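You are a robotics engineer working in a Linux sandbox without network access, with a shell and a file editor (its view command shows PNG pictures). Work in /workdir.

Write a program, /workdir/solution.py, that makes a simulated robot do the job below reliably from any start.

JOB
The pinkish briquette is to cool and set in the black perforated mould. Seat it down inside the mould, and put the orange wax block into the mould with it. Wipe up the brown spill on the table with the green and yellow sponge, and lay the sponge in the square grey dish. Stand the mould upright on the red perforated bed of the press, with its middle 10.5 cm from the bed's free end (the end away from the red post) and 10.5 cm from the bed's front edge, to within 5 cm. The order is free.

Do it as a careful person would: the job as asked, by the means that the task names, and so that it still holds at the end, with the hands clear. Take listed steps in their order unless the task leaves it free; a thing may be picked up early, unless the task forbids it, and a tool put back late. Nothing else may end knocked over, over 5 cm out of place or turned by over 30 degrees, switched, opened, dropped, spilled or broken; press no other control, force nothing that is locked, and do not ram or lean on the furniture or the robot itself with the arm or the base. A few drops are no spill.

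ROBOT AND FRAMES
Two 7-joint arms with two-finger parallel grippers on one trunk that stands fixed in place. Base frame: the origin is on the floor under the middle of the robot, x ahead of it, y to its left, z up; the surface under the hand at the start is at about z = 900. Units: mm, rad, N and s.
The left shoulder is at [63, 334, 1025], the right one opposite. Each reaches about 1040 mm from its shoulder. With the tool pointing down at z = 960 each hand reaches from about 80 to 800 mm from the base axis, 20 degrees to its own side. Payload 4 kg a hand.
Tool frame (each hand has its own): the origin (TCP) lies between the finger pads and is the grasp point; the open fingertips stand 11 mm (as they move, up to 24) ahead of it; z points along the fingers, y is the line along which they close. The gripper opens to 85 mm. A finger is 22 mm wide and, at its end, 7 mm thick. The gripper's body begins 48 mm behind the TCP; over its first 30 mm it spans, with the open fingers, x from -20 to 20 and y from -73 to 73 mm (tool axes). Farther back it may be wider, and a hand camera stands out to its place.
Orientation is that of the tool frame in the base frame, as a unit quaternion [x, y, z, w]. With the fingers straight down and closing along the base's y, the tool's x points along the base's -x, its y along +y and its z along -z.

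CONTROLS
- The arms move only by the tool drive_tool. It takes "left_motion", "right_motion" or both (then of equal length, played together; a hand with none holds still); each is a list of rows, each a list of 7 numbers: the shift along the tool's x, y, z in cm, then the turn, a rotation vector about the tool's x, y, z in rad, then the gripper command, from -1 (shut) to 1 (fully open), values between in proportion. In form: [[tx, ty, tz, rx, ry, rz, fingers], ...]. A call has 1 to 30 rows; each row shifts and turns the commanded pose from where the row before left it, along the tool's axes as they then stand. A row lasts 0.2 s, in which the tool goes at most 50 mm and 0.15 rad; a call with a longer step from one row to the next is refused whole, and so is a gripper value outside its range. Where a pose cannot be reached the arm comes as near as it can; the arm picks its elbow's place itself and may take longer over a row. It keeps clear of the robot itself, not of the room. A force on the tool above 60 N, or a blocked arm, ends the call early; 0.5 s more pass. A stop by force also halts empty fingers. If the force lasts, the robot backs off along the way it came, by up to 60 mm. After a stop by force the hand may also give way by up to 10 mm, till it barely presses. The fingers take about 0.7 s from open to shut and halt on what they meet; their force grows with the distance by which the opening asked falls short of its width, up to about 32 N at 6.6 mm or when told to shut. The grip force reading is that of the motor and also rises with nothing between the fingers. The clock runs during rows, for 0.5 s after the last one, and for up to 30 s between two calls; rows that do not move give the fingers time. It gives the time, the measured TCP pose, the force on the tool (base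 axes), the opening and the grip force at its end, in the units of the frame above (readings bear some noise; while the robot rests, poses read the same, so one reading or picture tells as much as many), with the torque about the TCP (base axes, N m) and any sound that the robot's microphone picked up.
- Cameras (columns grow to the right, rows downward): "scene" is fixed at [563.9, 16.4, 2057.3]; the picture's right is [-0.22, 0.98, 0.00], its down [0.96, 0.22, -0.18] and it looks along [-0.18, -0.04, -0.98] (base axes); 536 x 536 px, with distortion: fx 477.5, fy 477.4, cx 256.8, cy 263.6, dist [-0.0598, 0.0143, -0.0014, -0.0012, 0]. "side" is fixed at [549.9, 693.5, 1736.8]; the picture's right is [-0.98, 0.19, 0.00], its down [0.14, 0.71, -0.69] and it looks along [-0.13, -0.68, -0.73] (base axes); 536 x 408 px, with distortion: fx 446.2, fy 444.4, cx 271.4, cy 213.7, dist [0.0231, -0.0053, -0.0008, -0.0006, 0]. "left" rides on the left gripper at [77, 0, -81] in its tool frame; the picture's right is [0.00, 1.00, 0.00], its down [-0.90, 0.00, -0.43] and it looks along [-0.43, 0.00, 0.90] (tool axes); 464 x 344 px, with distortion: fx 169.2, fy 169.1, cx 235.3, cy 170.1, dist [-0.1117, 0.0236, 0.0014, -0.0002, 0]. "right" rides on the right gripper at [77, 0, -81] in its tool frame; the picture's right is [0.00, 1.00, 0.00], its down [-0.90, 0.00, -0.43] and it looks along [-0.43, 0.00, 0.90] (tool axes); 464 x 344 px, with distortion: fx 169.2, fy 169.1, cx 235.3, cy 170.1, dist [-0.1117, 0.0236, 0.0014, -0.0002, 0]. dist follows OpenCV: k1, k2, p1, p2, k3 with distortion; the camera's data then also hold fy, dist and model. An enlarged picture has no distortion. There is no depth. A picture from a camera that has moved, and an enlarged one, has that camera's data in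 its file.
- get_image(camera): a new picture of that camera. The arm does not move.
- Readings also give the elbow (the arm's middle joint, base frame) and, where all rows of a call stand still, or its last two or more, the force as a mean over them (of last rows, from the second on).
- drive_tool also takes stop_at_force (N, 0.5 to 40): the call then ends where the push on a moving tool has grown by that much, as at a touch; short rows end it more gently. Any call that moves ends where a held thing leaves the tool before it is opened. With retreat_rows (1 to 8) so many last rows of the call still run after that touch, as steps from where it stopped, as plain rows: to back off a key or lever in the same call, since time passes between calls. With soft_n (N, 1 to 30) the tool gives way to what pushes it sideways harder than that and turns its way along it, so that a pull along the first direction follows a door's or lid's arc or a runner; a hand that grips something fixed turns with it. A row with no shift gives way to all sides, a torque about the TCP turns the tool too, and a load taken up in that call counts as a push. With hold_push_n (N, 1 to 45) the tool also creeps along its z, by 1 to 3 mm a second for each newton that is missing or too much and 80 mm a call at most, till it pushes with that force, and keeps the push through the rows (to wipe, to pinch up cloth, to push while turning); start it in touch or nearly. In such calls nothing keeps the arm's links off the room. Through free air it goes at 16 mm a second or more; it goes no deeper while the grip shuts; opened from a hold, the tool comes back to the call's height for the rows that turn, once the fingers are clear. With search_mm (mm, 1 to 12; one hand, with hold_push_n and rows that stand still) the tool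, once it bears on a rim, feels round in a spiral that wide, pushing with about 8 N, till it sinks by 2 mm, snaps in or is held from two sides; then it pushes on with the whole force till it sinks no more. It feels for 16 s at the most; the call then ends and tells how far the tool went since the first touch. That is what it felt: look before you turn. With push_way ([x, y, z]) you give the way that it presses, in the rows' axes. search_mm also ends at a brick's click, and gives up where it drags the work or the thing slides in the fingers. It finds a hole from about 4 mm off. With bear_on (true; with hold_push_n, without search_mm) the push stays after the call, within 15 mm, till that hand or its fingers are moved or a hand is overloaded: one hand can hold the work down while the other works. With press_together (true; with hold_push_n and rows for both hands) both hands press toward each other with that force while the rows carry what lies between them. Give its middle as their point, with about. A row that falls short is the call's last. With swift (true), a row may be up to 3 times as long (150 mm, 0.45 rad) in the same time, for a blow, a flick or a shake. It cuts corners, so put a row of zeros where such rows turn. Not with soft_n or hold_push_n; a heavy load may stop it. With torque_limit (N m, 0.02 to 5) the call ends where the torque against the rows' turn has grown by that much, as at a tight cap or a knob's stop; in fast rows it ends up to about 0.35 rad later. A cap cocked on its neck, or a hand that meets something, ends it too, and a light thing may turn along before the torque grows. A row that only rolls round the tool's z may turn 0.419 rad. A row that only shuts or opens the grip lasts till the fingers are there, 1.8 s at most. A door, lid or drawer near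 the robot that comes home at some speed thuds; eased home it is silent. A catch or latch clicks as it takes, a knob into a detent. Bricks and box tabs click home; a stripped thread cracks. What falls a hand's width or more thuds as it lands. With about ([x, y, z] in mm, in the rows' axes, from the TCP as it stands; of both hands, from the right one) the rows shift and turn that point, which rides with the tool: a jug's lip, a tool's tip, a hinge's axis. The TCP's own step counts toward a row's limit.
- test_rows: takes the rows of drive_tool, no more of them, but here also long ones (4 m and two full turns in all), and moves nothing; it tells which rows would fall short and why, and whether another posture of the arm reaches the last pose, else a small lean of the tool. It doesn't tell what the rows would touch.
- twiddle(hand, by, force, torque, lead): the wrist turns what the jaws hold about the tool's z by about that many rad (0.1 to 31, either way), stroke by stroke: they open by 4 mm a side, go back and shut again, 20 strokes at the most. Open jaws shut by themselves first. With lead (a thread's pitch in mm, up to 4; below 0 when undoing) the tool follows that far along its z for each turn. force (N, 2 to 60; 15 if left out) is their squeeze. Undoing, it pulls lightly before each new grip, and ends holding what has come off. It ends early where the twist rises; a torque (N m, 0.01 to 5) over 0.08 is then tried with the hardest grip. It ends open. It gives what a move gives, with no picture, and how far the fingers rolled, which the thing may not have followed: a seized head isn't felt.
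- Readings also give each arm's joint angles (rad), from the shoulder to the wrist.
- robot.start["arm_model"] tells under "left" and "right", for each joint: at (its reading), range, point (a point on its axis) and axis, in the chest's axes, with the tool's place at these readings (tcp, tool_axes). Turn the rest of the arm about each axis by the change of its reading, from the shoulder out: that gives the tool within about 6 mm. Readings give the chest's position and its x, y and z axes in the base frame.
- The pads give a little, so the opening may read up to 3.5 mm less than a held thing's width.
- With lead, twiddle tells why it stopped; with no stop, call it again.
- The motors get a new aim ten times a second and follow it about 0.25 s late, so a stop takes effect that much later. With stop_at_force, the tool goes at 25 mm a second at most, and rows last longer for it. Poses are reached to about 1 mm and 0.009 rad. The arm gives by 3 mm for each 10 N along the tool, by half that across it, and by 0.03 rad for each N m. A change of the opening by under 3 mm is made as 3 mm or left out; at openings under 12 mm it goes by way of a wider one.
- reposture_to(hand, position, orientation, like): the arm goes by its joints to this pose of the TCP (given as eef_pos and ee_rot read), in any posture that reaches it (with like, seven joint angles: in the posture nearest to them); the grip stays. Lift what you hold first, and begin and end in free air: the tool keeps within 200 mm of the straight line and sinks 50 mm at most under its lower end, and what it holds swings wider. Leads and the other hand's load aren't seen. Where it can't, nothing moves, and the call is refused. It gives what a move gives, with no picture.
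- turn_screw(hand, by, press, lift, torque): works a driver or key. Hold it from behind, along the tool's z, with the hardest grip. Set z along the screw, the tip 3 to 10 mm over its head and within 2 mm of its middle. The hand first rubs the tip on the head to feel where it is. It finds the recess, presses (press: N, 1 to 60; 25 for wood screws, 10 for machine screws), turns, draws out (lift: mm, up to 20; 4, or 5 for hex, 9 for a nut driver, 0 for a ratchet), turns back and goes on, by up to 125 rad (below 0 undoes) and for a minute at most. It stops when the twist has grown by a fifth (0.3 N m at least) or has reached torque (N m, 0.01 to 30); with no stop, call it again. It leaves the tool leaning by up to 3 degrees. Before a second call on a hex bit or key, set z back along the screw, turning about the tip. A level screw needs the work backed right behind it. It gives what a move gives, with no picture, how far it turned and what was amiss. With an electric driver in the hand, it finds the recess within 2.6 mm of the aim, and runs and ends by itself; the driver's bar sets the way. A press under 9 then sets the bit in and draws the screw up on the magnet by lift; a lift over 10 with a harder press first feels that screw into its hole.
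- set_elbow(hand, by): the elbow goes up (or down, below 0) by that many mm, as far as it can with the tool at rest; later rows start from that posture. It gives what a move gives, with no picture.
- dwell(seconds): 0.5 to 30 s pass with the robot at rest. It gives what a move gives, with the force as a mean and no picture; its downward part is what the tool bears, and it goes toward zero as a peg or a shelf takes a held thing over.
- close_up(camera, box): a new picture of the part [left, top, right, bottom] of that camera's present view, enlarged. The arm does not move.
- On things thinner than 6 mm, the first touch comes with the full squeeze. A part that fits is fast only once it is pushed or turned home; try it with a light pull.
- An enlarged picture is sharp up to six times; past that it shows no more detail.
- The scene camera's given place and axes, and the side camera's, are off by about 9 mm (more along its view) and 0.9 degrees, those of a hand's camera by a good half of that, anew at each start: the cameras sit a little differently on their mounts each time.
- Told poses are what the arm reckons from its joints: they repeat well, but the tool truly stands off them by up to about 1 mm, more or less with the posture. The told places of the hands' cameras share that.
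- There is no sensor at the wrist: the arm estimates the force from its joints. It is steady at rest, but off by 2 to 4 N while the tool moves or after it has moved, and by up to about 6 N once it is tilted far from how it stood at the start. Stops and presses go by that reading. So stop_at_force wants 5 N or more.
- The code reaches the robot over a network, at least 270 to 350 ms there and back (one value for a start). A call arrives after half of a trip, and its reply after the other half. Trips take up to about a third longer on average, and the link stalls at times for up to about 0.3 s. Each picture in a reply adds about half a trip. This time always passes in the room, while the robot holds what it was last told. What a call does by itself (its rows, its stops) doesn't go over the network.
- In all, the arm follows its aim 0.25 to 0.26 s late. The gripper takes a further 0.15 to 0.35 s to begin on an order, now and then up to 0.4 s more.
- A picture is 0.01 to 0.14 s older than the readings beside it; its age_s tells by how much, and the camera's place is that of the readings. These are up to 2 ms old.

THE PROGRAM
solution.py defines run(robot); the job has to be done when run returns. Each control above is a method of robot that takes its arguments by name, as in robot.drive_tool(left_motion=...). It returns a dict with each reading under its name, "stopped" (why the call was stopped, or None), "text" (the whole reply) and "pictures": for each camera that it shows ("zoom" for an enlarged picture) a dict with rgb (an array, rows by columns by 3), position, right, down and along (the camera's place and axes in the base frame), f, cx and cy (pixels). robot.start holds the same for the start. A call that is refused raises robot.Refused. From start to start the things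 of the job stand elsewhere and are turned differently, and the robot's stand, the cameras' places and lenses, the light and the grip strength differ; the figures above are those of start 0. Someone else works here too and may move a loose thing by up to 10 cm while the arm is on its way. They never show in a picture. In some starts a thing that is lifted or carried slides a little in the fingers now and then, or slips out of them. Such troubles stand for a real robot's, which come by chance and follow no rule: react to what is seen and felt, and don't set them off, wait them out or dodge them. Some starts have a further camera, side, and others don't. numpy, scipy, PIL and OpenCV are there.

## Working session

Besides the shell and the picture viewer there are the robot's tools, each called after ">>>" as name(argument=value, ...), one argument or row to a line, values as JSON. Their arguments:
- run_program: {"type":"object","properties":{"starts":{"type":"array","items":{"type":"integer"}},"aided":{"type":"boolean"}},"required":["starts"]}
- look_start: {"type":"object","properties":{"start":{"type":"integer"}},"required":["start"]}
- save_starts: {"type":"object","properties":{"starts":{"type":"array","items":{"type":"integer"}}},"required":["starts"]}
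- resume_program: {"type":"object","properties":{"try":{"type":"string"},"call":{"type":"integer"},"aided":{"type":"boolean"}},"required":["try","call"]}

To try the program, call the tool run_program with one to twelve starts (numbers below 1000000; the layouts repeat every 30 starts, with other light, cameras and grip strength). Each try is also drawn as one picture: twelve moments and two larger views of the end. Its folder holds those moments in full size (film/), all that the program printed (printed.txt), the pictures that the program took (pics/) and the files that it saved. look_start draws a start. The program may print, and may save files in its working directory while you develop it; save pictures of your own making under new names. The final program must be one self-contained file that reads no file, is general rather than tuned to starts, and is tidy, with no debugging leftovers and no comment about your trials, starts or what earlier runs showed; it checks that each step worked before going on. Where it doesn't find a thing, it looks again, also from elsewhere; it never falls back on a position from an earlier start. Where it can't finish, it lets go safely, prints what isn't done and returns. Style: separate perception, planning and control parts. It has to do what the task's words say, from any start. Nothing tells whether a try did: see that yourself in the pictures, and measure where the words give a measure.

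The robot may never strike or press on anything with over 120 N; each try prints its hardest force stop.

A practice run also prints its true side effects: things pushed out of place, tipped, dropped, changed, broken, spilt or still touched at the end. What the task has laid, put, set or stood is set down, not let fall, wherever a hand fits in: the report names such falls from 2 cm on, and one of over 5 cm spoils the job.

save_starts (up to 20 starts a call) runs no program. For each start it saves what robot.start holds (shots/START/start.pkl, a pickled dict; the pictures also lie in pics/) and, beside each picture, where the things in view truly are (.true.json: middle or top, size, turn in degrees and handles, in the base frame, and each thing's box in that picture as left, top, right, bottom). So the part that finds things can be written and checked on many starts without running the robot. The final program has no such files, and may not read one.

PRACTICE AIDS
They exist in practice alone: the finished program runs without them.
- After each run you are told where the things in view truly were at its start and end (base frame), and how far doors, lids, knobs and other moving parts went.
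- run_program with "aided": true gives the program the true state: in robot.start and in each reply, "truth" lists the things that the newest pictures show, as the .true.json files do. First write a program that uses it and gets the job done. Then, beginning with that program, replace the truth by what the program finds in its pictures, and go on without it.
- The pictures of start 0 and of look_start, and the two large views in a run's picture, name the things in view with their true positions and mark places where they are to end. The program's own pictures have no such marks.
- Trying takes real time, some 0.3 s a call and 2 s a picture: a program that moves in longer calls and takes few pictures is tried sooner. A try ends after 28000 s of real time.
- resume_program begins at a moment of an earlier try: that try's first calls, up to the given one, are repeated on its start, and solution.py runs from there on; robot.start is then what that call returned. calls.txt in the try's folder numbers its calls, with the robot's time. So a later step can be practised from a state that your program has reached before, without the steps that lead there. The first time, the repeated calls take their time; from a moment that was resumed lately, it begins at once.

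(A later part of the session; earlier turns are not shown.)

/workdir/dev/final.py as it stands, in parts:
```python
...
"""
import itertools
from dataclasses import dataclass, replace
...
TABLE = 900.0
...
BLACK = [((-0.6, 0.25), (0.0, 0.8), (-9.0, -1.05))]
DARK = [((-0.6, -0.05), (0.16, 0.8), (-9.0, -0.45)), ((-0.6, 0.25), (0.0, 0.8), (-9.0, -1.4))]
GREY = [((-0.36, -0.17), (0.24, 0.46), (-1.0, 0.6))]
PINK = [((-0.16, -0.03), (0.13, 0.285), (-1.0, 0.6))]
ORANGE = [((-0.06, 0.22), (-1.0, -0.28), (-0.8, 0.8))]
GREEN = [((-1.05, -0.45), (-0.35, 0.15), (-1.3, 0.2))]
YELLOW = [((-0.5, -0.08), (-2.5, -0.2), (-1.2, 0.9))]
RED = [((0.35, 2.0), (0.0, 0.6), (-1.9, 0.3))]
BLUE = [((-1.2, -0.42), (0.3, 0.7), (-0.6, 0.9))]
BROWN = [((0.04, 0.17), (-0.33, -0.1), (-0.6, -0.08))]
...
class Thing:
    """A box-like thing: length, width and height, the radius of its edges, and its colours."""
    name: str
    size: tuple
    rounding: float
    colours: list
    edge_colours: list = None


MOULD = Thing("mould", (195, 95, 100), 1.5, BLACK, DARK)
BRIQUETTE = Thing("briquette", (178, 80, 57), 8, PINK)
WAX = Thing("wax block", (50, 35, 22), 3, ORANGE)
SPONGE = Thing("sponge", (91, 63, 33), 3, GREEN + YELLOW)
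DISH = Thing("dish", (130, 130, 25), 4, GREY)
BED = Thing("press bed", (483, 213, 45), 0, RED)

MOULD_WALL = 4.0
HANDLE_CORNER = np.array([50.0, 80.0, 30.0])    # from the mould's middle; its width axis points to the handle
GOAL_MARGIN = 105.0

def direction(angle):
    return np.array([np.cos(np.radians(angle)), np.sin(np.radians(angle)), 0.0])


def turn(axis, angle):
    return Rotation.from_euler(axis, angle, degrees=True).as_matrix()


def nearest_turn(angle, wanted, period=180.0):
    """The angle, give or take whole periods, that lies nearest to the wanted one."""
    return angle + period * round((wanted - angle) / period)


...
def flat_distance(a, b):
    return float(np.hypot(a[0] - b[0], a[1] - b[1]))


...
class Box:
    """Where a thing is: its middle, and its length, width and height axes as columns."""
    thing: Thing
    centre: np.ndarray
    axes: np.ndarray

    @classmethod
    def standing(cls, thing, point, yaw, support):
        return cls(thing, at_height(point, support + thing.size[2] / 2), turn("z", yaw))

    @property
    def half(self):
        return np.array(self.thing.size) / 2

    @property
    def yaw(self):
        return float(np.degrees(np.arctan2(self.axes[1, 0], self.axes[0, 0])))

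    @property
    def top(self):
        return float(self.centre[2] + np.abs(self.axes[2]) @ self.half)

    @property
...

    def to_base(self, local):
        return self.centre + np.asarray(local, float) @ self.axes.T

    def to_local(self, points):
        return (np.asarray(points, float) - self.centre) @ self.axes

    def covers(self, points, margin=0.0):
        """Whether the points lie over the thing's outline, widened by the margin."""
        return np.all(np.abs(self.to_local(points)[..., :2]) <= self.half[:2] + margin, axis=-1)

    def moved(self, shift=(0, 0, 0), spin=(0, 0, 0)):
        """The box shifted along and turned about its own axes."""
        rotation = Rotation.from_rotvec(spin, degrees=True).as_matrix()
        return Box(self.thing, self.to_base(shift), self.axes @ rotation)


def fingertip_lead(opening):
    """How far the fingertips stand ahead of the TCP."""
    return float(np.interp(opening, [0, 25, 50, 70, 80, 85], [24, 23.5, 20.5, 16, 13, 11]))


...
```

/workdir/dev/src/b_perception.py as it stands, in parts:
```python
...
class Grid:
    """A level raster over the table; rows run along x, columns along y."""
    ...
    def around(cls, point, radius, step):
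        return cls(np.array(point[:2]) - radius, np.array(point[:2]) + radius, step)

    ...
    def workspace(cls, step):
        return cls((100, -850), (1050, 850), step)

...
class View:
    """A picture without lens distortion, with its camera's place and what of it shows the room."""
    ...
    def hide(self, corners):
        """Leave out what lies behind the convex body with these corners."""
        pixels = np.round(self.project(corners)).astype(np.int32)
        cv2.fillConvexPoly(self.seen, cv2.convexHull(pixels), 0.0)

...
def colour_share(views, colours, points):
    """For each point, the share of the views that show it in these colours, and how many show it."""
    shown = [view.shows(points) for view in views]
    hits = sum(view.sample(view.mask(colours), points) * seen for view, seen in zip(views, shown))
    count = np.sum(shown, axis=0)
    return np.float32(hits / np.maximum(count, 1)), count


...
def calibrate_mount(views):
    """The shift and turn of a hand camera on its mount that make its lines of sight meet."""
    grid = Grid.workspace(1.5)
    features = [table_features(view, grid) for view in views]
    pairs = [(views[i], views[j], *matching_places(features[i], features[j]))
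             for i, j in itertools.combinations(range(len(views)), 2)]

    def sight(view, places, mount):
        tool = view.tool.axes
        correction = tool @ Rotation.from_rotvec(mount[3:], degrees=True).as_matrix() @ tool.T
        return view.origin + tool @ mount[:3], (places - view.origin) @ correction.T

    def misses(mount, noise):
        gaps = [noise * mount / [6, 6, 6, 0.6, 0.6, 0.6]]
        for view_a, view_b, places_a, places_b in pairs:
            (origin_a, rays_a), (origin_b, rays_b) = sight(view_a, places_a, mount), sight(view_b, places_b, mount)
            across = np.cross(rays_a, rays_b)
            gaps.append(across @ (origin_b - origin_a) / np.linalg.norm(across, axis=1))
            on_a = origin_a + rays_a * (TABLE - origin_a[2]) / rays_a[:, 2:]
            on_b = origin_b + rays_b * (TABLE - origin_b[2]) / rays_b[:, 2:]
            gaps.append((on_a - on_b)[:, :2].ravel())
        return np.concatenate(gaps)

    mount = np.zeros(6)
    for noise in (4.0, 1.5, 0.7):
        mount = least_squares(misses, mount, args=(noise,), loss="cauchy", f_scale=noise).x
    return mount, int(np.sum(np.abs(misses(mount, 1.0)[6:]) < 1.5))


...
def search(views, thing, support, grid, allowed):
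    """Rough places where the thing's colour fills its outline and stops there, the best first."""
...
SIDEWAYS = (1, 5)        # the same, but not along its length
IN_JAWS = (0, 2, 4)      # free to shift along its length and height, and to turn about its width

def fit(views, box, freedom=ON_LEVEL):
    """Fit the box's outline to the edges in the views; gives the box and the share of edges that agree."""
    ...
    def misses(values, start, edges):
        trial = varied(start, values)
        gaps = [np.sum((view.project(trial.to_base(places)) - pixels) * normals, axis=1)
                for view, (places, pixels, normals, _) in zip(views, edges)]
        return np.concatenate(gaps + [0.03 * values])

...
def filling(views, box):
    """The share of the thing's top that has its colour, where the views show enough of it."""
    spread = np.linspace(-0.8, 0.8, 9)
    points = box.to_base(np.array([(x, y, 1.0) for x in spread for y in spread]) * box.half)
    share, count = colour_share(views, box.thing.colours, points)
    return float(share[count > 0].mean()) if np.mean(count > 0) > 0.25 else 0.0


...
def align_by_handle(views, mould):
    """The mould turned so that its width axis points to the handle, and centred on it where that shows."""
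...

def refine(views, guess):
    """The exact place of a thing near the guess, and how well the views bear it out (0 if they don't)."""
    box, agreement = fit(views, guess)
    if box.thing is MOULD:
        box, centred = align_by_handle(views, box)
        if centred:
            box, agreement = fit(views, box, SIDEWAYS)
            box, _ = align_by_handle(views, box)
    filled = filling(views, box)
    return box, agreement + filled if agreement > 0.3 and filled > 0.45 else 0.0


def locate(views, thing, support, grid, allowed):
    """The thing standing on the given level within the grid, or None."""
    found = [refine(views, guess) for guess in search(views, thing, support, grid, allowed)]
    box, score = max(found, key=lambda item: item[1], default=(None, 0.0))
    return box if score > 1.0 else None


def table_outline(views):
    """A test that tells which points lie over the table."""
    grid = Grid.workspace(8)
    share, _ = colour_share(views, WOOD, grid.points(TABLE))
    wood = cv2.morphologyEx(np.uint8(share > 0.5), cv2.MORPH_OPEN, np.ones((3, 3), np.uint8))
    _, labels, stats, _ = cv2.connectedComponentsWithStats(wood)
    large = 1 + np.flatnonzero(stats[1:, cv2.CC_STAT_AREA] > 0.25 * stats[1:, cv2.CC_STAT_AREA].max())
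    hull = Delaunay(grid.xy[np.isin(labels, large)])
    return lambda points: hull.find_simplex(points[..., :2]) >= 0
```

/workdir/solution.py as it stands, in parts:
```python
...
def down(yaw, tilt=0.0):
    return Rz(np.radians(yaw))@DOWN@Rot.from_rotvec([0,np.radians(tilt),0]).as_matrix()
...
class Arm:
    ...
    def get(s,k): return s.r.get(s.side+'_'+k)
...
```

```bash
cd /workdir/dev; python3 - <<'E'
s=open('src/b_perception.py').read()
s=s.replace('''            on_a = origin_a + rays_a * (TABLE - origin_a[2]) / rays_a[:, 2:]
            on_b = origin_b + rays_b * (TABLE - origin_b[2]) / rays_b[:, 2:]
            gaps.append((on_a - on_b)[:, :2].ravel())
''','')
open('src/b_perception.py','w').write(s)
E
mv oldcache/* .; rmdir oldcache; df -h /workdir | tail -1; du -sh ../runs; cat ../runs/*/log.txt ../runs/*/printed.txt | grep -E 'STOP|>>' | cut -c1-220 | sed 's/[0-9.]\+/N/g' | sort | uniq -c | sort -rn | head -20; grep -h -E 'grip (54|48)|rest' ../runs/011_start30/log.txt | cut -c1-150 | tail -8; grep -h -A3 'grip 48' ../runs/011_start3[014]/log.txt | grep ' r ' | cut -c1-140
```

```text
/dev/vda        252G  2.2G   79G   3% /
738M	../runs
     70   STOP stopped in row N (left hand): the force on the tool changed by as much as was asked; the commanded pose now lies on the row's line, as far along as the tool got
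     44   STOP stopped in row N (right hand): the force on the tool changed by as much as was asked; the commanded pose now lies on the row's line, as far along as the tool got
      8    >> right hand out of reach, approached as far as the arm can: row N (row N: joint N, N at its end (N is at the shoulder); short by N mm and N rad)
      4    >> left hand out of reach, approached as far as the arm can: row N (row N: joint N at its end (N is at the shoulder); short by N mm and N rad)
      2   STOP stopped in row N (left hand): the held thing left the tool; the commanded pose is now the measured one
      1    >> right hand out of reach, approached as far as the arm can: row N (row N: joint N at its end (N is at the shoulder); short by N mm and N rad)
t=73.0 l  rest p [ 348.2   31.9 1063.8] F [2.52, -0.28, -7.73] T [-0.59, 0.34, 0.06] open 4.0 26.9 q [ 0.6  0.1 -0.5  1.9  0.6  1.  -1.3] el [  87.  3
t=81.2 l  rest p [ 674.9  108.5 1063. ] F [2.1, 0.78, -8.1] T [-0.83, 0.13, -0.08] open 4.0 27.3 q [ 0.2  0.5 -0.4  1.3  0.5  1.  -0.7] el [ 267.  286
t=114.3 l  rest p [ 286.8  323.9 1000.2] F [1.03, -0.5, -8.4] T [0.07, -0.02, 0.17] open 80.0 29.8 q [-0.3  0.2 -1.1  2.1  0.6  1.4 -2.5] el [ 115.  3
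t=128.2 l  rest p [ 664.4  152.2 1122. ] F [2.21, -0.37, -7.31] T [-0.16, 0.12, 0.02] open 80.0 29.9 q [-0.3  0.8 -1.5  1.3  1.3  1.4 -1. ] el [ 329. 
t=170.7 l  grip 48.0 p [ 667.2  154.4 1035.6] F [1.93, -0.42, 1.06] T [-0.07, 0.23, 0.08] open 48.0 0.0 q [-0.2  0.8 -1.3  1.3  1.2  1.3 -1. ] el [ 35
t=199.2 r  grip 54.0 p [273.2 -97.6 930.9] F [-1.34, -0.07, 2.14] T [0.14, -0.16, 0.09] open 55.7 4.7 q [ 0.5  0.3 -0.6  2.   0.3  1.1 -2.6] el [ 176.
t=201.7 r  grip 48.0 p [273.4 -97.8 931.2] F [-1.02, 0.19, 4.03] T [0.06, 0.0, 0.11] open 49.3 7.1 q [ 0.5  0.3 -0.6  2.   0.3  1.1 -2.6] el [ 176. -2
t=205.6 r  rest p [272.1 -99.3 979.2] F [-1.24, 0.76, 0.0] T [0.03, -0.25, 0.06] open 49.6 4.7 q [ 0.5  0.2 -0.6  1.9  0.3  1.2 -2.6] el [ 150. -289. 
t=201.7 r  grip 48.0 p [273.4 -97.8 931.2] F [-1.02, 0.19, 4.03] T [0.06, 0.0, 0.11] open 49.3 7.1 q [ 0.5  0.3 -0.6  2.   0.3  1.1 -2.6] el
t=204.1 r  move err [-0.9 -0.3 -0.7] 0.008 p [272.1 -99.3 979.3] F [-1.4, 0.8, -0.1] T [0.0, -0.25, 0.06] open 49.6 4.7 q [ 0.5  0.2 -0.6  1
t=205.6 r  rest p [272.1 -99.3 979.2] F [-1.24, 0.76, 0.0] T [0.03, -0.25, 0.06] open 49.6 4.7 q [ 0.5  0.2 -0.6  1.9  0.3  1.2 -2.6] el [ 1
t=201.8 r  grip 48.0 p [ 452.1 -263.6  930.8] F [-0.03, 0.89, 3.58] T [-0.04, 0.02, -0.09] open 48.8 6.0 q [ 0.4  0.2  0.3  2.1 -0.1  0.7 -0
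t=203.6 r  move err [-0.5 -0.2 -1.4] 0.005 p [ 451.5 -264.2  978.6] F [-0.4, -0.1, -1.4] T [0.0, -0.16, -0.15] open 48.8 5.2 q [ 0.4  0.1  0
t=205.0 r  rest p [ 451.5 -264.3  978.9] F [-0.41, -0.24, -0.93] T [0.01, -0.16, -0.15] open 48.8 5.0 q [ 0.4  0.1  0.3  2.  -0.   0.8 -0.1]
t=199.2 r  grip 48.0 p [ 382.  -335.8  931.1] F [-1.18, -1.01, 3.66] T [0.28, -0.12, -0.1] open 50.1 6.7 q [ 0.3  0.1  0.6  2.2 -0.3  0.7  1
t=201.3 r  move err [-0.1  0.4 -1. ] 0.004 p [ 380.9 -335.6  979. ] F [-0.1, -0.7, 0.2] T [0.27, -0.01, -0.03] open 49.6 4.1 q [ 0.4  0.   0
t=202.8 r  rest p [ 380.9 -335.6  978.8] F [0.02, -0.73, 0.35] T [0.27, 0.0, -0.04] open 49.6 4.9 q [ 0.4  0.   0.6  2.1 -0.2  0.9  1. ] el 
```

```bash
cd /workdir/dev; python3 - <<'E'
s=open('src/a_head.py').read()
s=s.replace('''    colours: list
    edge_colours: list = None
''','''    colours: list
    edge_colours: list = None
    content_colours: tuple = ()
''').replace('1.5, BLACK, DARK)','1.5, BLACK, DARK, PINK + ORANGE)').replace('(130, 130, 25), 4, GREY)','(130, 130, 25), 4, GREY, None, GREEN + YELLOW)')
s=s.replace('MOULD_WALL = 4.0\n','MOULD_WALL, DISH_FLOOR = 4.0, 5.0\n')
s=s.replace('''def turn(axis''','''def bearing(vector):
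    return float(np.degrees(np.arctan2(vector[1], vector[0])))


def turn(axis''')
s=s.replace('''        return float(np.degrees(np.arctan2(self.axes[1, 0], self.axes[0, 0])))''','''        return bearing(self.axes[:, 0])''')
s=s.replace('''    def to_base(self, local):''','''    @property
    def corners(self):
        return self.to_base(np.array(list(itertools.product((-1, 1), repeat=3))) * self.half)

    def to_base(self, local):''')
s=s.replace('''    def moved(self,''','''    def distance(self, points):
        return np.linalg.norm(np.maximum(np.abs(self.to_local(points)) - self.half, 0), axis=-1)

    def matches(self, other, along, across, angle):
        """Whether the other box lies in this one's place, to within these margins."""
        period = 90 if self.half[0] == self.half[1] else 180
        offset = np.abs(self.to_local(other.centre))
        twist = abs(nearest_turn(other.yaw, self.yaw, period) - self.yaw)
        return offset[0] <= along and offset[1] <= across and twist <= angle

    def moved(self,''')
s=s.rstrip('\n')+'''


class Setback(Exception):
    """A step did not go as planned."""


'''
open('src/a_head.py','w').write(s)

s=open('src/b_perception.py').read()
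s=s.replace("IN_JAWS = (0, 2, 4)      # free to shift along its length and height, and to turn about its width","ANY_LEVEL = (0, 1, 2, 5)  # the same, and free to shift along its height")
s=s.replace("colour_share(views, box.thing.colours, points)\n    return float(share","colour_share(views, [*box.thing.colours, *box.thing.content_colours], points)\n    return float(share")
old=s[s.index('def refine('):s.index('def table_outline')]
new='''def refine(views, guess):
    """The exact place of a thing near the guess, and how well the views bear it out."""
    box, agreement = fit(views, guess)
    if box.thing is MOULD:
        box, centred = align_by_handle(views, box)
        if centred:
            box, agreement = fit(views, box, SIDEWAYS)
            box, _ = align_by_handle(views, box)
    filled = filling(views, box)
    return box, agreement + filled if agreement > 0.3 and filled > 0.45 else 0.0


def locate(views, guesses):
    """The guess that the views bear out best, made exact, or None."""
    box, score = max((refine(views, guess) for guess in guesses), key=lambda item: item[1], default=(None, 0))
    return box if score > 1.0 else None


'''
s=s.replace(old,new)
s=s.rstrip('\n')+'''


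def find_bed(views, on_table):
    """The press's bed, with its length axis pointing from the post to the free end, or None."""
    bed = locate(views, search(views, BED, TABLE, Grid.workspace(4), on_table))
    if bed is None:
        return None
    columns = [[(inset - bed.half[0], y, z) for z in range(80, 200, 12)]
               for inset in range(0, 50, 8) for y in (-15, 0, 15)]
    return max((bed, bed.moved(spin=(0, 0, 180))),
               key=lambda box: colour_share(views, RED, box.to_base(columns))[0].mean(axis=1).max())


def find_spill(views, grid, allowed):
    """The points of the table that the largest brown patch covers, or None."""
    points = grid.points(TABLE)
    share, _ = colour_share(views, BROWN, points)
    patches = np.uint8((cv2.GaussianBlur(share, (0, 0), 3 / grid.step) > 0.3) & allowed(points))
    count, labels, stats, _ = cv2.connectedComponentsWithStats(patches)
    if count < 2 or stats[1:, cv2.CC_STAT_AREA].max() * grid.step ** 2 < 1000:
        return None
    return points[labels == 1 + stats[1:, cv2.CC_STAT_AREA].argmax()]


def spill_left(views, spill):
    """The share of the spill's points that are still brown, or out of sight."""
    share, count = colour_share(views, BROWN, spill)
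    return float(np.mean((share > 0.5) | (count == 0)))


def find_tub(views):
    """Points in the air that look like the blue tub or its yellow gloves from all sides."""
    layers = [Grid.workspace(12).points(z) for z in np.arange(TABLE + 50, TABLE + 270, 15)]
    shares = [colour_share(views, BLUE + YELLOW, points) for points in layers]
    return np.vstack([points[(share > 0.6) & (count >= 2)] for points, (share, count) in zip(layers, shares)])


class Eyes:
    """Takes pictures and makes views of them."""

    def __init__(self, robot):
        self.robot = robot
        self.calibration = {}

    def picture(self, camera):
        return self.robot.get_image(camera=camera)["pictures"][camera]

    def calibrate(self, side, shots):
        """Calibrate a hand camera by its pictures, each with the tool's pose; gives their views."""
        rough = [View(picture, tool) for picture, tool in shots]
        self.calibration[side] = calibrate_mount(rough), np.median([view.wood for view in rough], axis=0)
        return [View(picture, tool, *self.calibration[side]) for picture, tool in shots]

    def hand_view(self, side, tool, held=None):
        view = View(self.picture(side), tool, *self.calibration[side])
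        if held is not None:
            view.hide(held.centre + 1.1 * (held.corners - held.centre))
        return view

    def fixed_views(self):
        return [View(self.picture(camera)) for camera in ("scene", "side") if camera in self.robot.start["pictures"]]


'''
s=s.replace('''    return mount, int(np.sum(np.abs(misses(mount, 1.0)[6:]) < 1.5))''','''    return mount''')
open('src/b_perception.py','w').write(s)
E
cat > src/c_planning.py <<'E'
# ======================================================================================
# Planning
# ======================================================================================

OUTWARD = {"left": 1, "right": -1}
SHOULDER = np.array([63.0, 334.0, 1025.0])
WRIST_BEHIND_TCP, EASY_REACH = 310.0, 690.0
HAND_SPHERES = np.array([           # x, y, z and radius, in the tool's axes
    (0, 50, -35, 24), (0, -50, -35, 24), (0, 0, -90, 45), (77, 0, -81, 25), (55, 0, -178, 40),
    (0, 0, -150, 45), (0, 0, -200, 45), (0, 0, -250, 50), (0, 0, -310, 55)], float)
TRANSIT = TABLE + 180               # at this height an empty hand clears all that stands on the table
LANE = 270.0                        # hands move sideways this far in front of the bed's middle
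PRESS_HEAD = Thing("press head", (180, 213, 265), 0, RED)


@dataclass(frozen=True, eq=False)
class Pose:
    """The fingers point down, leaning toward the heading by the tilt, and close across the heading."""
    position: np.ndarray
    heading: float
    tilt: float

    @property
    def axes(self):
        return turn("z", self.heading) @ np.diag([1.0, -1.0, -1.0]) @ turn("y", self.tilt)

    @property
    def height(self):
        return float(self.position[2])

    def at(self, position):
        return replace(self, position=np.array(position, float))

    def at_height(self, z):
        return self.at(at_height(self.position, z))

    def shifted(self, ahead=0.0, aside=0.0, up=0.0):
        return self.at(self.position + turn("z", self.heading) @ [ahead, aside, up])


@dataclass(frozen=True)
class Grip:
    """How a thing is taken: between the jaws across its width, or by one of its long walls."""
    tilt: float
    depth: float        # of the fingertips below the thing's top
    open_to: float
    shut_to: float
    width: float        # the opening while it is held
    release_to: float
    aside: float = 0.0  # of the jaws from the thing's middle, along its width axis


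GRIPS = {
    MOULD: Grip(tilt=30, depth=38, open_to=25, shut_to=0, width=4, release_to=25, aside=-46),
    BRIQUETTE: Grip(tilt=35, depth=17, open_to=85, shut_to=0, width=80, release_to=85),
    WAX: Grip(tilt=30, depth=12, open_to=60, shut_to=0, width=35, release_to=48),
    SPONGE: Grip(tilt=12, depth=23, open_to=80, shut_to=44, width=46, release_to=72),
}


@dataclass(frozen=True, eq=False)
class Load:
    """A held thing: where it was taken from, and where its middle lies in the tool's axes."""
    origin: Box
    taken_at: Pose
    offset: np.ndarray

    @property
    def grip(self):
        return GRIPS[self.origin.thing]

    @property
    def hang(self):
        """How far its underside lies below the TCP."""
        return self.taken_at.height - self.origin.bottom

    def box(self, tool):
        """Where it is with the tool at this pose."""
        rotation = tool.axes @ self.taken_at.axes.T
        return Box(self.origin.thing, tool.position + tool.axes @ self.offset, rotation @ self.origin.axes)

    def standing(self, point, heading, support):
        """The pose in which it stands with its middle on this point of the support."""
        pose = Pose(at_height(point, support + self.origin.half[2]), heading, self.grip.tilt)
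        return pose.at(pose.position - pose.axes @ self.offset)


class Press:
    """The press's bed, the mould's goal on it, and the ways that keep clear of its head and lever."""

    def __init__(self, bed):
        self.bed = bed
        along, across = bed.axes[:, 0], bed.axes[:, 1]
        self.inward = across if across @ bed.centre > 0 else -across
        self.heading = bearing(self.inward)
        self.goal = at_height(bed.centre + (bed.half[0] - GOAL_MARGIN) * along
                              - (bed.half[1] - GOAL_MARGIN) * self.inward, bed.top)
        self.head = Box.standing(PRESS_HEAD, bed.centre - (bed.half[0] - 70) * along, bed.yaw, TABLE)

    def in_lane(self, pose):
        depth = (pose.position - self.bed.centre) @ self.inward
        return pose.at(pose.position - max(depth + LANE, 0.0) * self.inward)

    def route(self, start, goal, height):
        """Up to the height, out in front of the press, along it, and in and down to the goal."""
        rising, sinking = (pose.at_height(max(pose.height, height)) for pose in (start, goal))
        if flat_distance(start.position, goal.position) < 150 and abs(start.heading - goal.heading) < 45:
            level = max(start.height, goal.height)
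            return [start.at_height(level), goal.at_height(level), goal]
        corner = self.in_lane(sinking)
        return [rising, self.in_lane(rising), corner.at_height(min(rising.height, sinking.height)),
                corner, sinking, goal]


def survey_poses(side):
    """Poses with varied turns and tilts, to see the table and to calibrate the hand's camera by."""
    out = OUTWARD[side]
    return [Pose(np.array([x, out * y, TABLE + z]), out * heading, tilt) for x, y, z, heading, tilt in (
        (350, 225, 280, -90, 25), (380, 225, 250, -30, -5), (350, 285, 270, 80, 15),
        (400, 225, 280, 20, 50), (420, 190, 280, -10, 30))]


def parking_pose(side):
    out = OUTWARD[side]
    return Pose(np.array([280.0, out * 450.0, TABLE + 300]), -out * 90.0, 0.0)


def grasp_pose(box, heading):
    grip = GRIPS[box.thing]
    middle = box.to_base([0, grip.aside, box.half[2] - grip.depth / 2])
    pose = Pose(middle, heading, grip.tilt)
    lead = fingertip_lead(grip.width) - grip.depth / 2 / np.cos(np.radians(grip.tilt))
    return pose.at(middle - lead * pose.axes[:, 2])


def look_pose(box, heading, load=None):
    """A pose from which the hand's camera sees the whole outline of the thing, past what the hand holds."""
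    if load is None or load.origin.thing is WAX:
        pose = Pose(at_height(box.centre, box.top), heading, 25.0)
        return pose.shifted(ahead=-25, up=55 if box.bottom > TABLE + 20 else 110)
    return Pose(at_height(box.centre, box.top), heading, load.grip.tilt).shifted(ahead=-110, up=100)


def awkwardness(side, pose, boxes, cloud):
    """A cost for a pose that comes near other things, stretches the arm or twists the wrist."""
    centres, radii = pose.position + HAND_SPHERES[:, :3] @ pose.axes.T, HAND_SPHERES[:, 3]
    gaps = [box.distance(centres) - radii for box in boxes] + [cloud.query(centres)[0] - radii]
    wrist = pose.position - WRIST_BEHIND_TCP * pose.axes[:, 2]
    stretch = np.linalg.norm(wrist - SHOULDER * [1, OUTWARD[side], 1]) - EASY_REACH
    return 3 * max(25 - np.min(gaps), 0) + 2 * max(stretch, 0) + 5 * max(abs(pose.heading) - 120, 0)


def choose_heading(side, box, poses_for, boxes, cloud):
    """Of the headings along the box, the one whose poses are the least awkward."""
    period = 90 if box.half[0] == box.half[1] else 180
    headings = [nearest_turn(box.yaw + angle, 0.0, 360) for angle in range(0, 360, period)]
    return min(headings, key=lambda heading: 0.1 * abs(heading + 8 * OUTWARD[side])
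               + sum(awkwardness(side, pose, boxes, cloud) for pose in poses_for(heading)))


def wiping_strokes(spill, heading):
    """The corners of a path to and fro that takes the sponge over the whole spill."""
    axes = turn("z", heading)
    low, high = np.min(spill @ axes, axis=0), np.max(spill @ axes, axis=0)
    ends = [low[0] - 12, high[0] + 12]
    lanes = np.linspace(low[1] + 5, high[1] - 5, int(np.ceil((high[1] - low[1]) / 35)) + 1)
    return [axes @ [end, lane, TABLE] for index, lane in enumerate(lanes) for end in ends[::(-1) ** index]]


E
cat > src/d_control.py <<'E'
# ======================================================================================
# Control
# ======================================================================================

FULL_OPENING = 85.0
ROWS_PER_CALL, ROW_TURN = 30, 7.5
BRISK, GENTLE, CREEP = 40.0, 22.0, 4.0      # mm per row


@dataclass(frozen=True, eq=False)
class Tool:
    """The measured state of a hand."""
    position: np.ndarray
    axes: np.ndarray
    opening: float


class Arm:
    """One arm: straight moves, guarded moves, the grip, and what it holds."""

    def __init__(self, robot, side):
        self.robot, self.side = robot, side
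        self.reading = robot.start
        self.opening_asked = min(self.tool.opening, FULL_OPENING)
        self.roll_sense = np.sign(robot.start["arm_model"][side]["axis"][-1][2])
        self.load = None

    def read(self, name):
        return self.reading[f"{self.side}_{name}"]

    @property
    def tool(self):
        axes = Rotation.from_quat(self.read("ee_rot")).as_matrix()
        return Tool(np.array(self.read("eef_pos"), float), axes, float(self.read("opening")))

    @property
    def pose(self):
        """The measured pose, with the heading counted the way the wrist is wound."""
        tool = self.tool
        roll = self.roll_sense * np.degrees(self.read("joint angles")[-1])
        heading = nearest_turn(bearing(tool.axes[:, 1]) + 90, roll, 360)
        tilt = np.degrees(np.arctan2(tool.axes[:, 2] @ direction(heading), -tool.axes[2, 2]))
        return Pose(tool.position, heading, float(tilt))

    def holds(self, grip):
        return abs(self.tool.opening - grip.width) < min(grip.width / 2, 6) + 0.5 and self.read("grasp_force") > 2

    def _drive(self, poses, **options):
        """Play one row for each pose; gives whether a touch that was asked for ended the call."""
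        fingers = 2 * self.opening_asked / FULL_OPENING - 1
        rows, last = [], self.tool
        for pose in poses:
            shift = last.axes.T @ (pose.position - last.position) / 10
            spin = Rotation.from_matrix(last.axes.T @ pose.axes).as_rotvec()
            rows.append([*shift.tolist(), *spin.tolist(), fingers])
            last = pose
        self.reading = self.robot.drive_tool(**{f"{self.side}_motion": rows}, **options)
        stopped = self.reading["stopped"]
        if stopped and "as much as was asked" not in stopped:
            raise Setback(stopped)
        return bool(stopped)

    def _follow(self, goal, step, **options):
        start = self.pose
        first, last = (np.array([*pose.position, pose.heading, pose.tilt]) for pose in (start, goal))
        rows = max(np.linalg.norm(last[:3] - first[:3]) / step, np.linalg.norm(last[3:] - first[3:]) / ROW_TURN)
        poses = [Pose(values[:3], *values[3:]) for values in np.linspace(first, last, int(rows) + 2)[1:]]
        for index in range(0, len(poses), ROWS_PER_CALL):
            if self._drive(poses[index:index + ROWS_PER_CALL], **options):
                return True
        return False

    def is_at(self, goal, distance, angle):
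        pose = self.pose
        return (np.linalg.norm(pose.position - goal.position) < distance
                and np.hypot(pose.heading - goal.heading, pose.tilt - goal.tilt) < angle)

    def move(self, goal):
        """Go straight through free air."""
        if not self.is_at(goal, 3, 1):
            self._follow(goal, BRISK if self.load is None else GENTLE)
        if not self.is_at(goal, 12, 5):
            raise Setback(f"the {self.side} hand fell short of its aim")

    def settle(self, goal):
        """Go there, and make good what the move left over."""
        self.move(goal)
        self._follow(goal, CREEP)

    def feel(self, goal, force):
        """Creep toward the goal; gives whether the hand met this force on the way."""
        return self._follow(goal, CREEP, stop_at_force=force)

    def rub(self, goal, force):
        """Slide to the goal while pushing down with this force."""
        self._follow(goal.at_height(self.pose.height), 10.0, hold_push_n=force)

    def rest(self):
        self._drive([self.tool] * 2)

    def set_jaws(self, opening):
        if opening != self.opening_asked:
            self.opening_asked = opening
            self.rest()


E
cat > src/e_job.py <<'E'
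# ======================================================================================
# The job
# ======================================================================================

ATTEMPTS = 5
HOVER = 25.0                # of the fingertips or the load over what they come down on
GOAL_TOLERANCE = 30.0
SPILL_TOLERANCE = 0.03
NUDGES = [(0, 0), (0, 0), (0, 2.5), (0, -2.5), (4, 0), (-4, 0), (8, 0), (-8, 0)]     # ahead and aside


class Workbench:
    """What is known of the scene, and the skills of finding, taking and setting down."""

    def __init__(self, robot):
        self.eyes = Eyes(robot)
        self.arms = {side: Arm(robot, side) for side in ("right", "left")}
        self.on_table = self.press = self.tub = self.spill = None
        self.places = {}

    # ---- looking

    def look(self, arm):
        arm.rest()
        return [self.eyes.hand_view(arm.side, arm.tool, arm.load and arm.load.box(arm.tool))]

    def tour(self, arm):
        """Views of the table from all of the arm's survey poses."""
        views = []
        for pose in survey_poses(arm.side):
            self.travel(arm, pose)
            views += self.look(arm)
        return views

    def calibrate(self, arm):
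        arm.set_jaws(FULL_OPENING)
        shots = [(self.eyes.picture(arm.side), arm.tool)]
        for pose in survey_poses(arm.side):
            arm.move(pose)
            arm.rest()
            shots.append((self.eyes.picture(arm.side), arm.tool))
        arm.move(parking_pose(arm.side))
        return self.eyes.calibrate(arm.side, shots)

    def survey(self):
        """Calibrate both hand cameras, and find the press and all that lies on the table."""
        views = [view for arm in self.arms.values() for view in self.calibrate(arm)]
        self.on_table = table_outline(views)
        bed = find_bed(views, self.on_table) or find_bed(views + self.eyes.fixed_views(), self.on_table)
        if bed is None:
            raise Setback("the press is not to be seen")
        self.press = Press(bed)
        self.tub = cKDTree(find_tub(views))
        for thing in (MOULD, BRIQUETTE, WAX, SPONGE, DISH):
            self.places[thing] = self.scan(views, thing, Grid.workspace(4))
        self.spill = find_spill(views, Grid.workspace(3), self.on_bare_table)

    def on_bare_table(self, points):
        taken = [box.covers(points, 20) for box in (self.press.bed, *self.places.values()) if box]
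        return self.on_table(points) & ~np.any(taken, axis=0)

    def scan(self, views, thing, grid, guess=None):
        """The thing as the views show it within the grid, on the table or on the press's bed, or None."""
        bed, head = self.press.bed, self.press.head
        guesses = search(views, thing, TABLE, grid, lambda points: self.on_table(points) & ~bed.covers(points))
        guesses += search(views, thing, bed.top, grid, lambda points: bed.covers(points) & ~head.covers(points, 30))
        return locate(views, guesses + ([guess] if guess else []))

    def wider_views(self, arm):
        """Sets of views of the whole table, each from elsewhere than the last."""
        self.park(arm)
        yield self.eyes.fixed_views()[:1]
        for each in sorted(self.arms.values(), key=lambda other: other is not arm):
            views = self.tour(each)
            self.park(each)
            yield views

    def heading_for(self, arm, box):
        if self.press.bed.covers(box.centre):
            return nearest_turn(box.yaw, self.press.heading)

        def poses(heading):
            final = arm.load.standing(box.centre, heading, box.bottom) if arm.load else grasp_pose(box, heading)
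            return look_pose(box, heading, arm.load), final

        held = arm.load and arm.load.origin.thing
        others = [other for thing, other in self.places.items() if other and thing not in (box.thing, held)]
        return choose_heading(arm.side, box, poses, others + [self.press.head], self.tub)

    def examine(self, arm, box):
        """Look from above until the thing lies where the camera was aimed; gives its place, or None."""
        for _ in range(3):
            self.travel(arm, look_pose(box, self.heading_for(arm, box), arm.load))
            aim, box = box, self.scan(self.look(arm), box.thing, Grid.around(box.centre, 240, 3), box)
            if box is None or aim.matches(box, 15, 15, 10):
                break
        return box

    def find(self, arm, thing):
        """The thing's exact place, by a close look where it was last seen or where wider looks show it."""
        leads = itertools.chain([self.places[thing]],
                                (self.scan(views, thing, Grid.workspace(4)) for views in self.wider_views(arm)))
        for lead in leads:
            self.places[thing] = lead and self.examine(arm, lead)
            if self.places[thing]:
                return self.places[thing]
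        raise Setback(f"the {thing.name} is not to be seen")

    def lies_still(self, arm, box):
        seen = locate(self.look(arm), [box])
        return seen is not None and box.matches(seen, 10, 6, 5)

    # ---- moving

    def travel(self, arm, goal):
        height = TRANSIT
        if arm.load:
            held = arm.load.origin.thing
            tops = [box.top for thing, box in self.places.items()
                    if box and thing is not held and not self.press.bed.covers(box.centre)]
            height = max(tops, default=TABLE) + HOVER + arm.load.hang
        for pose in self.press.route(arm.pose, goal, height):
            arm.move(pose)

    def park(self, arm):
        self.travel(arm, parking_pose(arm.side))

    def hover(self, arm, thing, aim, rise):
        """Bring the hand over the pose that aim gives for the thing, following the thing if it is moved."""
        for _ in range(3):
            box = self.find(arm, thing)
            pose = aim(box, self.heading_for(arm, box))
            if arm.load is None:
                arm.set_jaws(GRIPS[thing].open_to)
            self.travel(arm, pose.shifted(up=rise))
            if self.lies_still(arm, box):
                return box, pose
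            if arm.load is None:
                arm.set_jaws(FULL_OPENING)
        raise Setback(f"the {thing.name} is not where the hand came down")

    def lower(self, arm, pose, rise, force, leeway, nudges=NUDGES[:2]):
        """Creep down to the pose. What is met more than the leeway above it is tried again, nudged aside."""
        for ahead, aside in nudges:
            aim = pose.shifted(ahead, aside)
            arm.settle(aim.shifted(up=rise))
            touched = arm.feel(aim.shifted(up=-15 if arm.load else 0), force)
            if arm.load and not touched:
                raise Setback(f"there is nothing under the {arm.load.origin.thing.name}")
            if arm.pose.height < pose.height + leeway:
                return
            rise = min(rise, arm.pose.height - pose.height + 8)
            arm.move(aim.shifted(up=rise))
        raise Setback("something is in the hand's way")

    def take(self, arm, thing):
        grip = GRIPS[thing]
        arm.set_jaws(FULL_OPENING)
        box, pose = self.hover(arm, thing, grasp_pose, grip.depth + HOVER)
        self.lower(arm, pose, grip.depth + HOVER, force=8, leeway=4, nudges=NUDGES[:4])
        offset = pose.axes.T @ (box.centre - arm.pose.position)
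        offset[1] = pose.axes[:, 1] @ (box.centre - pose.position)
        arm.set_jaws(grip.shut_to)
        if not arm.holds(grip):
            raise Setback(f"the jaws missed the {thing.name}")
        arm.load = Load(box, pose, offset)
        arm.move(pose.shifted(up=HOVER))

    def let_go(self, arm):
        """Open the jaws as far as need be, and draw the hand up and away."""
        load, pose = arm.load, arm.pose
        self.places[load.origin.thing] = load.box(arm.tool)
        arm.load = None
        arm.set_jaws(load.grip.release_to)
        arm.move(pose.shifted(up=load.grip.depth + 15))
        arm.set_jaws(FULL_OPENING)

    def set_down(self, arm, pose, rise=HOVER, force=6):
        self.travel(arm, pose.shifted(up=rise))
        self.lower(arm, pose, rise, force, leeway=18)
        self.let_go(arm)

    def recover(self, arm):
        """After a setback: put back what is still held, or note where it fell, and get the hand clear."""
        load = arm.load
        if load and arm.holds(load.grip):
            arm.move(arm.pose.shifted(up=HOVER))
            self.set_down(arm, load.taken_at, force=10)
        elif load:
            fallen = load.box(arm.tool)
            support = self.press.bed.top if self.press.bed.covers(fallen.centre) else TABLE
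            self.places[fallen.thing] = Box.standing(fallen.thing, fallen.centre, fallen.yaw, support)
            arm.load = None
        arm.set_jaws(max(arm.opening_asked, min(arm.tool.opening + 20, FULL_OPENING)))
        arm.move(arm.pose.at_height(max(arm.pose.height, TRANSIT)))
        arm.set_jaws(FULL_OPENING)


class Job:
    """The steps of the job. Each inspection gives the next step that is still to do, or None."""

    def __init__(self, bench):
        self.bench, self.press = bench, bench.press
        press_side, other_side = ("left", "right") if self.press.goal[1] > 0 else ("right", "left")
        self.press_arm, self.wiping_arm = bench.arms[press_side], bench.arms[other_side]
        self.spill_seen = False

    # ---- the mould and its contents

    def inspect_press(self):
        bench, arm = self.bench, self.press_arm
        if not (bench.places[MOULD] and self.press.bed.covers(bench.places[MOULD].centre)):
            return self.stand_the_mould
        mould = bench.find(arm, MOULD)
        if flat_distance(mould.centre, self.press.goal) > GOAL_TOLERANCE:
            return self.stand_the_mould
        views, floor = bench.look(arm), mould.bottom + MOULD_WALL
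        briquette = locate(views, [Box.standing(BRIQUETTE, mould.centre, mould.yaw, floor)])
        if briquette is None:
            return self.seat_the_briquette
        bench.places[BRIQUETTE] = briquette
        wax = locate(views, search(views, WAX, briquette.top, Grid.around(mould.centre, 150, 2), mould.covers))
        if wax is None:
            return self.add_the_wax
        bench.places[WAX] = wax
        return None

    def stand_the_mould(self):
        arm = self.press_arm
        self.bench.take(arm, MOULD)
        pose = arm.load.standing(self.press.goal, self.press.heading, self.press.bed.top)
        self.bench.set_down(arm, pose, rise=35, force=12)

    def seat_the_briquette(self):
        """The fingers don't fit in beside it, so it is lowered until they rest on the rim."""
        bench, arm, mould = self.bench, self.press_arm, self.bench.places[MOULD]
        bench.take(arm, BRIQUETTE)
        grip = arm.load.grip
        over_rim = arm.load.standing(mould.centre, nearest_turn(mould.yaw, self.press.heading), mould.top)
        sinking = BRIQUETTE.size[2] - grip.depth - FINGER_HALF_WIDTH * np.sin(np.radians(grip.tilt))
        bench.travel(arm, over_rim.shifted(up=HOVER))
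        bench.lower(arm, over_rim.shifted(up=-sinking), sinking + HOVER, force=6, leeway=10, nudges=NUDGES)
        bench.let_go(arm)

    def add_the_wax(self):
        bench, arm = self.bench, self.press_arm
        bench.take(arm, WAX)
        level = bench.places[BRIQUETTE].top
        rise = bench.places[MOULD].top - level + HOVER
        _, pose = bench.hover(arm, MOULD, lambda box, heading: arm.load.standing(box.centre, heading, level), rise)
        bench.set_down(arm, pose, rise)

    # ---- the spill and the sponge

    def inspect_table(self):
        bench, arm = self.bench, self.wiping_arm
        if not self.spill_seen:
            self.outline_the_spill()
        if not self.spill_is_gone():
            return self.wipe_the_spill
        dish = bench.find(arm, DISH)
        views = bench.look(arm)
        floor = dish.bottom + DISH_FLOOR
        sponge = locate(views, search(views, SPONGE, floor, Grid.around(dish.centre, 120, 2), dish.covers))
        if sponge is None or not dish.covers(sponge.corners).all():
            return self.lay_the_sponge_in_the_dish
        bench.places[SPONGE] = sponge
        return None

    def outline_the_spill(self):
        bench, arm = self.bench, self.wiping_arm
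        leads = itertools.chain([bench.spill], (find_spill(views, Grid.workspace(3), bench.on_bare_table)
                                                for views in bench.wider_views(arm)))
        for lead in leads:
            if lead is not None:
                middle = lead.mean(axis=0)
                bench.travel(arm, Pose(at_height(middle, TRANSIT), self.press.heading, 20.0).shifted(ahead=-25))
                bench.spill = find_spill(bench.look(arm), Grid.around(middle, 150, 2), bench.on_bare_table)
                self.spill_seen = bench.spill is not None
                if self.spill_seen:
                    return
        raise Setback("the spill is not to be seen")

    def spill_is_gone(self):
        bench, arm = self.bench, self.wiping_arm
        pose = Pose(at_height(bench.spill.mean(axis=0), TRANSIT), self.press.heading, 20.0).shifted(ahead=-25)
        if arm.load:
            pose = replace(pose, tilt=arm.load.grip.tilt).shifted(aside=140 * OUTWARD[arm.side], up=-40)
        bench.travel(arm, pose)
        return spill_left(bench.look(arm), bench.spill) < SPILL_TOLERANCE

    def wipe_the_spill(self):
        bench, arm = self.bench, self.wiping_arm
        bench.take(arm, SPONGE)
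        strokes = [arm.load.standing(point, self.press.heading, TABLE)
                   for point in wiping_strokes(bench.spill, self.press.heading)]
        for _ in range(3):
            bench.travel(arm, strokes[0].shifted(up=HOVER))
            bench.lower(arm, strokes[0], HOVER, force=5, leeway=18)
            for pose in strokes[1:]:
                arm.rub(pose, force=6)
            if self.spill_is_gone():
                break
        self.lay_the_sponge_in_the_dish()

    def lay_the_sponge_in_the_dish(self):
        bench, arm = self.bench, self.wiping_arm
        if arm.load is None:
            bench.take(arm, SPONGE)
        rise = DISH.size[2] - DISH_FLOOR + HOVER
        _, pose = bench.hover(arm, DISH, lambda box, heading: arm.load.standing(
            box.centre, heading, box.bottom + DISH_FLOOR), rise)
        bench.set_down(arm, pose, rise, force=5)

    # ---- the whole

    def work_off(self, arm, inspect):
        """Do the steps that the inspection asks for; gives what stays undone, or None."""
        attempts, undone = Counter(), None
        while True:
            step = inspect
            try:
                step = inspect()
                if step is None or attempts[step] == ATTEMPTS:
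                    undone = step
                    break
                attempts[step] += 1
                step()
            except Setback as setback:
                print(f"Setback in '{describe(step)}': {setback}")
                self.bench.recover(arm)
                attempts[inspect] += step == inspect
                if attempts[inspect] == ATTEMPTS:
                    undone = inspect
                    break
        self.bench.park(arm)
        return undone


def describe(step):
    return step.__name__.replace("_", " ")


def run(robot):
    bench = Workbench(robot)
    bench.survey()
    job = Job(bench)
    undone = [job.work_off(job.press_arm, job.inspect_press), job.work_off(job.wiping_arm, job.inspect_table)]
    for step in filter(None, undone):
        print(f"Not done: {describe(step)}.")
E
sed -i 's/^import itertools/import itertools\nfrom collections import Counter/; s/^GOAL_MARGIN = 105.0/GOAL_MARGIN = 105.0\nFINGER_HALF_WIDTH = 11.0/' src/a_head.py
cat > wrap.py <<'E'


# ---------------- dev wrapper
import builtins as _b, pickle as _pk, traceback as _tb, time as _time
np.set_printoptions(precision=1, suppress=True, linewidth=200)
_log=open('log.txt','w'); _REC=[]; _S=dict(truth={},t=0,tag='')
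def _L(*a): _b.print(*a,file=_log,flush=True)
def print(*a): _L('PRINT',*a); _b.print(*[str(x)[:110] for x in a])
_KEY={MOULD:'mould',BRIQUETTE:'wet',WAX:'wax b',DISH:'dish',BED:'loading',SPONGE:'sponge'}
def _true(th):
    for nm,t in _S['truth'].items():
        if _KEY[th] in nm:
            if th is MOULD: return Box(th,np.array(t['centre'])+20*direction(t['yaw']),turn('z',t['yaw']+90)),t
            if th is BRIQUETTE: return Box(th,np.array(t['centre']),turn('z',t['yaw']+90)),t
            if th is BED: return Box(th,np.array(t['top'])+[1.5,-118.5,-22.5],turn('z',90)),t
            if th is SPONGE:
                c=np.array(t['corners'])[:,:2]; e=max([c[1]-c[0],c[2]-c[1]],key=np.linalg.norm)
                return Box(th,np.array(t['centre']),turn('z',bearing(e))),t
            return Box(th,np.array(t['centre']),turn('z',t['yaw'])),t
    return None,None
def _fmt(b):
    if not isinstance(b,Box): return str(b)
    o='%s %s yaw %.1f'%(b.thing.name,b.centre,b.yaw)
    t,raw=_true(b.thing)
    if t is not None:
        per=90 if b.thing is DISH else 360 if b.thing is MOULD else 180
        o+=' ERR %s %.1f tilt %s'%(t.to_local(b.centre),nearest_turn(b.yaw,t.yaw,per)-t.yaw,raw.get('tilt'))
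    return o
class _Proxy:
    def __init__(s,r): s.r=r; s.start=r.start; s.Refused=r.Refused; s.n=0; s.last=r.start
    def __getattr__(s,name):
        def call(**k):
            r=getattr(s.r,name)(**k); s.n+=1
            if name=='get_image':
                c=k['camera']
                for t in r.get('truth') or []: _S['truth'][t['name']]=t
                hand=c in('left','right')
                _REC.append(dict(tag=_S['tag'],n=s.n,cam=c,pic=r['pictures'][c],truth=r.get('truth'),p=np.array(s.last[c+'_eef_pos']) if hand else None,R=Rotation.from_quat(s.last[c+'_ee_rot']).as_matrix() if hand else None,open=s.last[c+'_opening'] if hand else None))
                _L('   #%d picture %s rec %d'%(s.n,c,len(_REC)-1))
            elif name=='drive_tool':
                s.last=r; side='left' if 'left_motion' in k else 'right'; g=lambda x:r.get(side+'_'+x)
                R=Rotation.from_quat(g('ee_rot')).as_matrix()
                _L('   #%d t=%.0f %s rows %d %s p %s h %.0f F %s open %s %s q %s'%(s.n,r['t'],side[0],len(k[side+'_motion']),{a:b for a,b in k.items() if 'motion' not in a} or '',np.array(g('eef_pos')),bearing(R[:,1])+90,g('wrist_force'),g('opening'),g('grasp_force'),np.round(g('joint angles'),1)),('STOP '+r['stopped'][:100]) if r['stopped'] else '')
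                for l in r['text'].split('\n'):
                    if not l.startswith(('left_','right_','t:','chest','left joints allow','right joints allow','stopped','truth')): _L('   >>',l[:300])
            return r
        return call
def _wrap(cls,name):
    f=getattr(cls,name)
    def g(self,*a,**k):
        d=' '.join(x.name if isinstance(x,Thing) else x.thing.name if isinstance(x,Box) else '' for x in a).strip()
        old=_S['tag']; _S['tag']=name+':'+d; _L('>',name,d)
        try: r=f(self,*a,**k)
        finally: _S['tag']=old
        if r is not None and name!='calibrate': _L('<',name,d,getattr(r,'__name__',None) or (_fmt(r[0]) if isinstance(r,tuple) else _fmt(r)))
        return r
    g.__name__=name; setattr(cls,name,g)
for _n in 'calibrate examine find lies_still hover lower take let_go set_down recover'.split(): _wrap(Workbench,_n)
for _n in [n for n,f in vars(Job).items() if callable(f) and not n.startswith('_') and n!='work_off']: _wrap(Job,_n)
_refine=refine
def refine(views,guess):
    b,s=_refine(views,guess); _L('      refine',_fmt(b),'score %.2f'%s,'from',guess.centre); return b,s
_spill_left=spill_left
def spill_left(v,s):
    r=_spill_left(v,s); _L('      spill_left %.3f'%r,len(s),s.mean(0)); return r
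_cm=calibrate_mount
def calibrate_mount(v):
    m=_cm(v); _S.setdefault('mounts',[]).append((m,np.median([x.wood for x in v],0))); _L('mount',m); return m
_run=run
def run(robot):
    t0=_time.process_time()
    try: _run(_Proxy(robot))
    except BaseException:
        _L(_tb.format_exc()); raise
    finally:
        _L('cpu %.0f'%(_time.process_time()-t0)); _pk.dump((_REC,_S.get('mounts')),open('rec2.pkl','wb'))
E
cat > build.sh <<'E'
cd /workdir/dev; cat src/*.py > final.py; cat final.py wrap.py > ../solution.py
E
sh build.sh; python3 -c "import final"; python3 -m pyflakes final.py; wc -l final.py; python3 -c "
import pickle;s=pickle.load(open('/workdir/shots/0/start.pkl','rb'));print(s['arm_model']['left']['axis'],s['arm_model']['right']['axis'][-1], s.keys())"
```

```text
1196 final.py
[[0.0, 0.0, -1.0], [0.6505, 0.7595, 0.0], [-0.0069, 0.0059, 1.0], [0.4692, 0.8831, -0.002], [0.8496, -0.4507, 0.2739], [0.4686, 0.8834, 0.0003], [-0.001, 0.0008, -1.0]] [-0.0009, 0.0005, 1.0] dict_keys(['stopped', 'text', 't', 'left_eef_pos', 'left_ee_rot', 'left_wrist_force', 'left_wrist_torque', 'left_opening', 'left_grasp_force', 'left_joint angles', 'left_elbow', 'right_eef_pos', 'right_ee_rot', 'right_wrist_force', 'right_wrist_torque', 'right_opening', 'right_grasp_force', 'right_joint angles', 'right_elbow', 'chest position', 'chest axes', 'pictures', 'arm_model'])
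python3.13: No module named pyflakes
```

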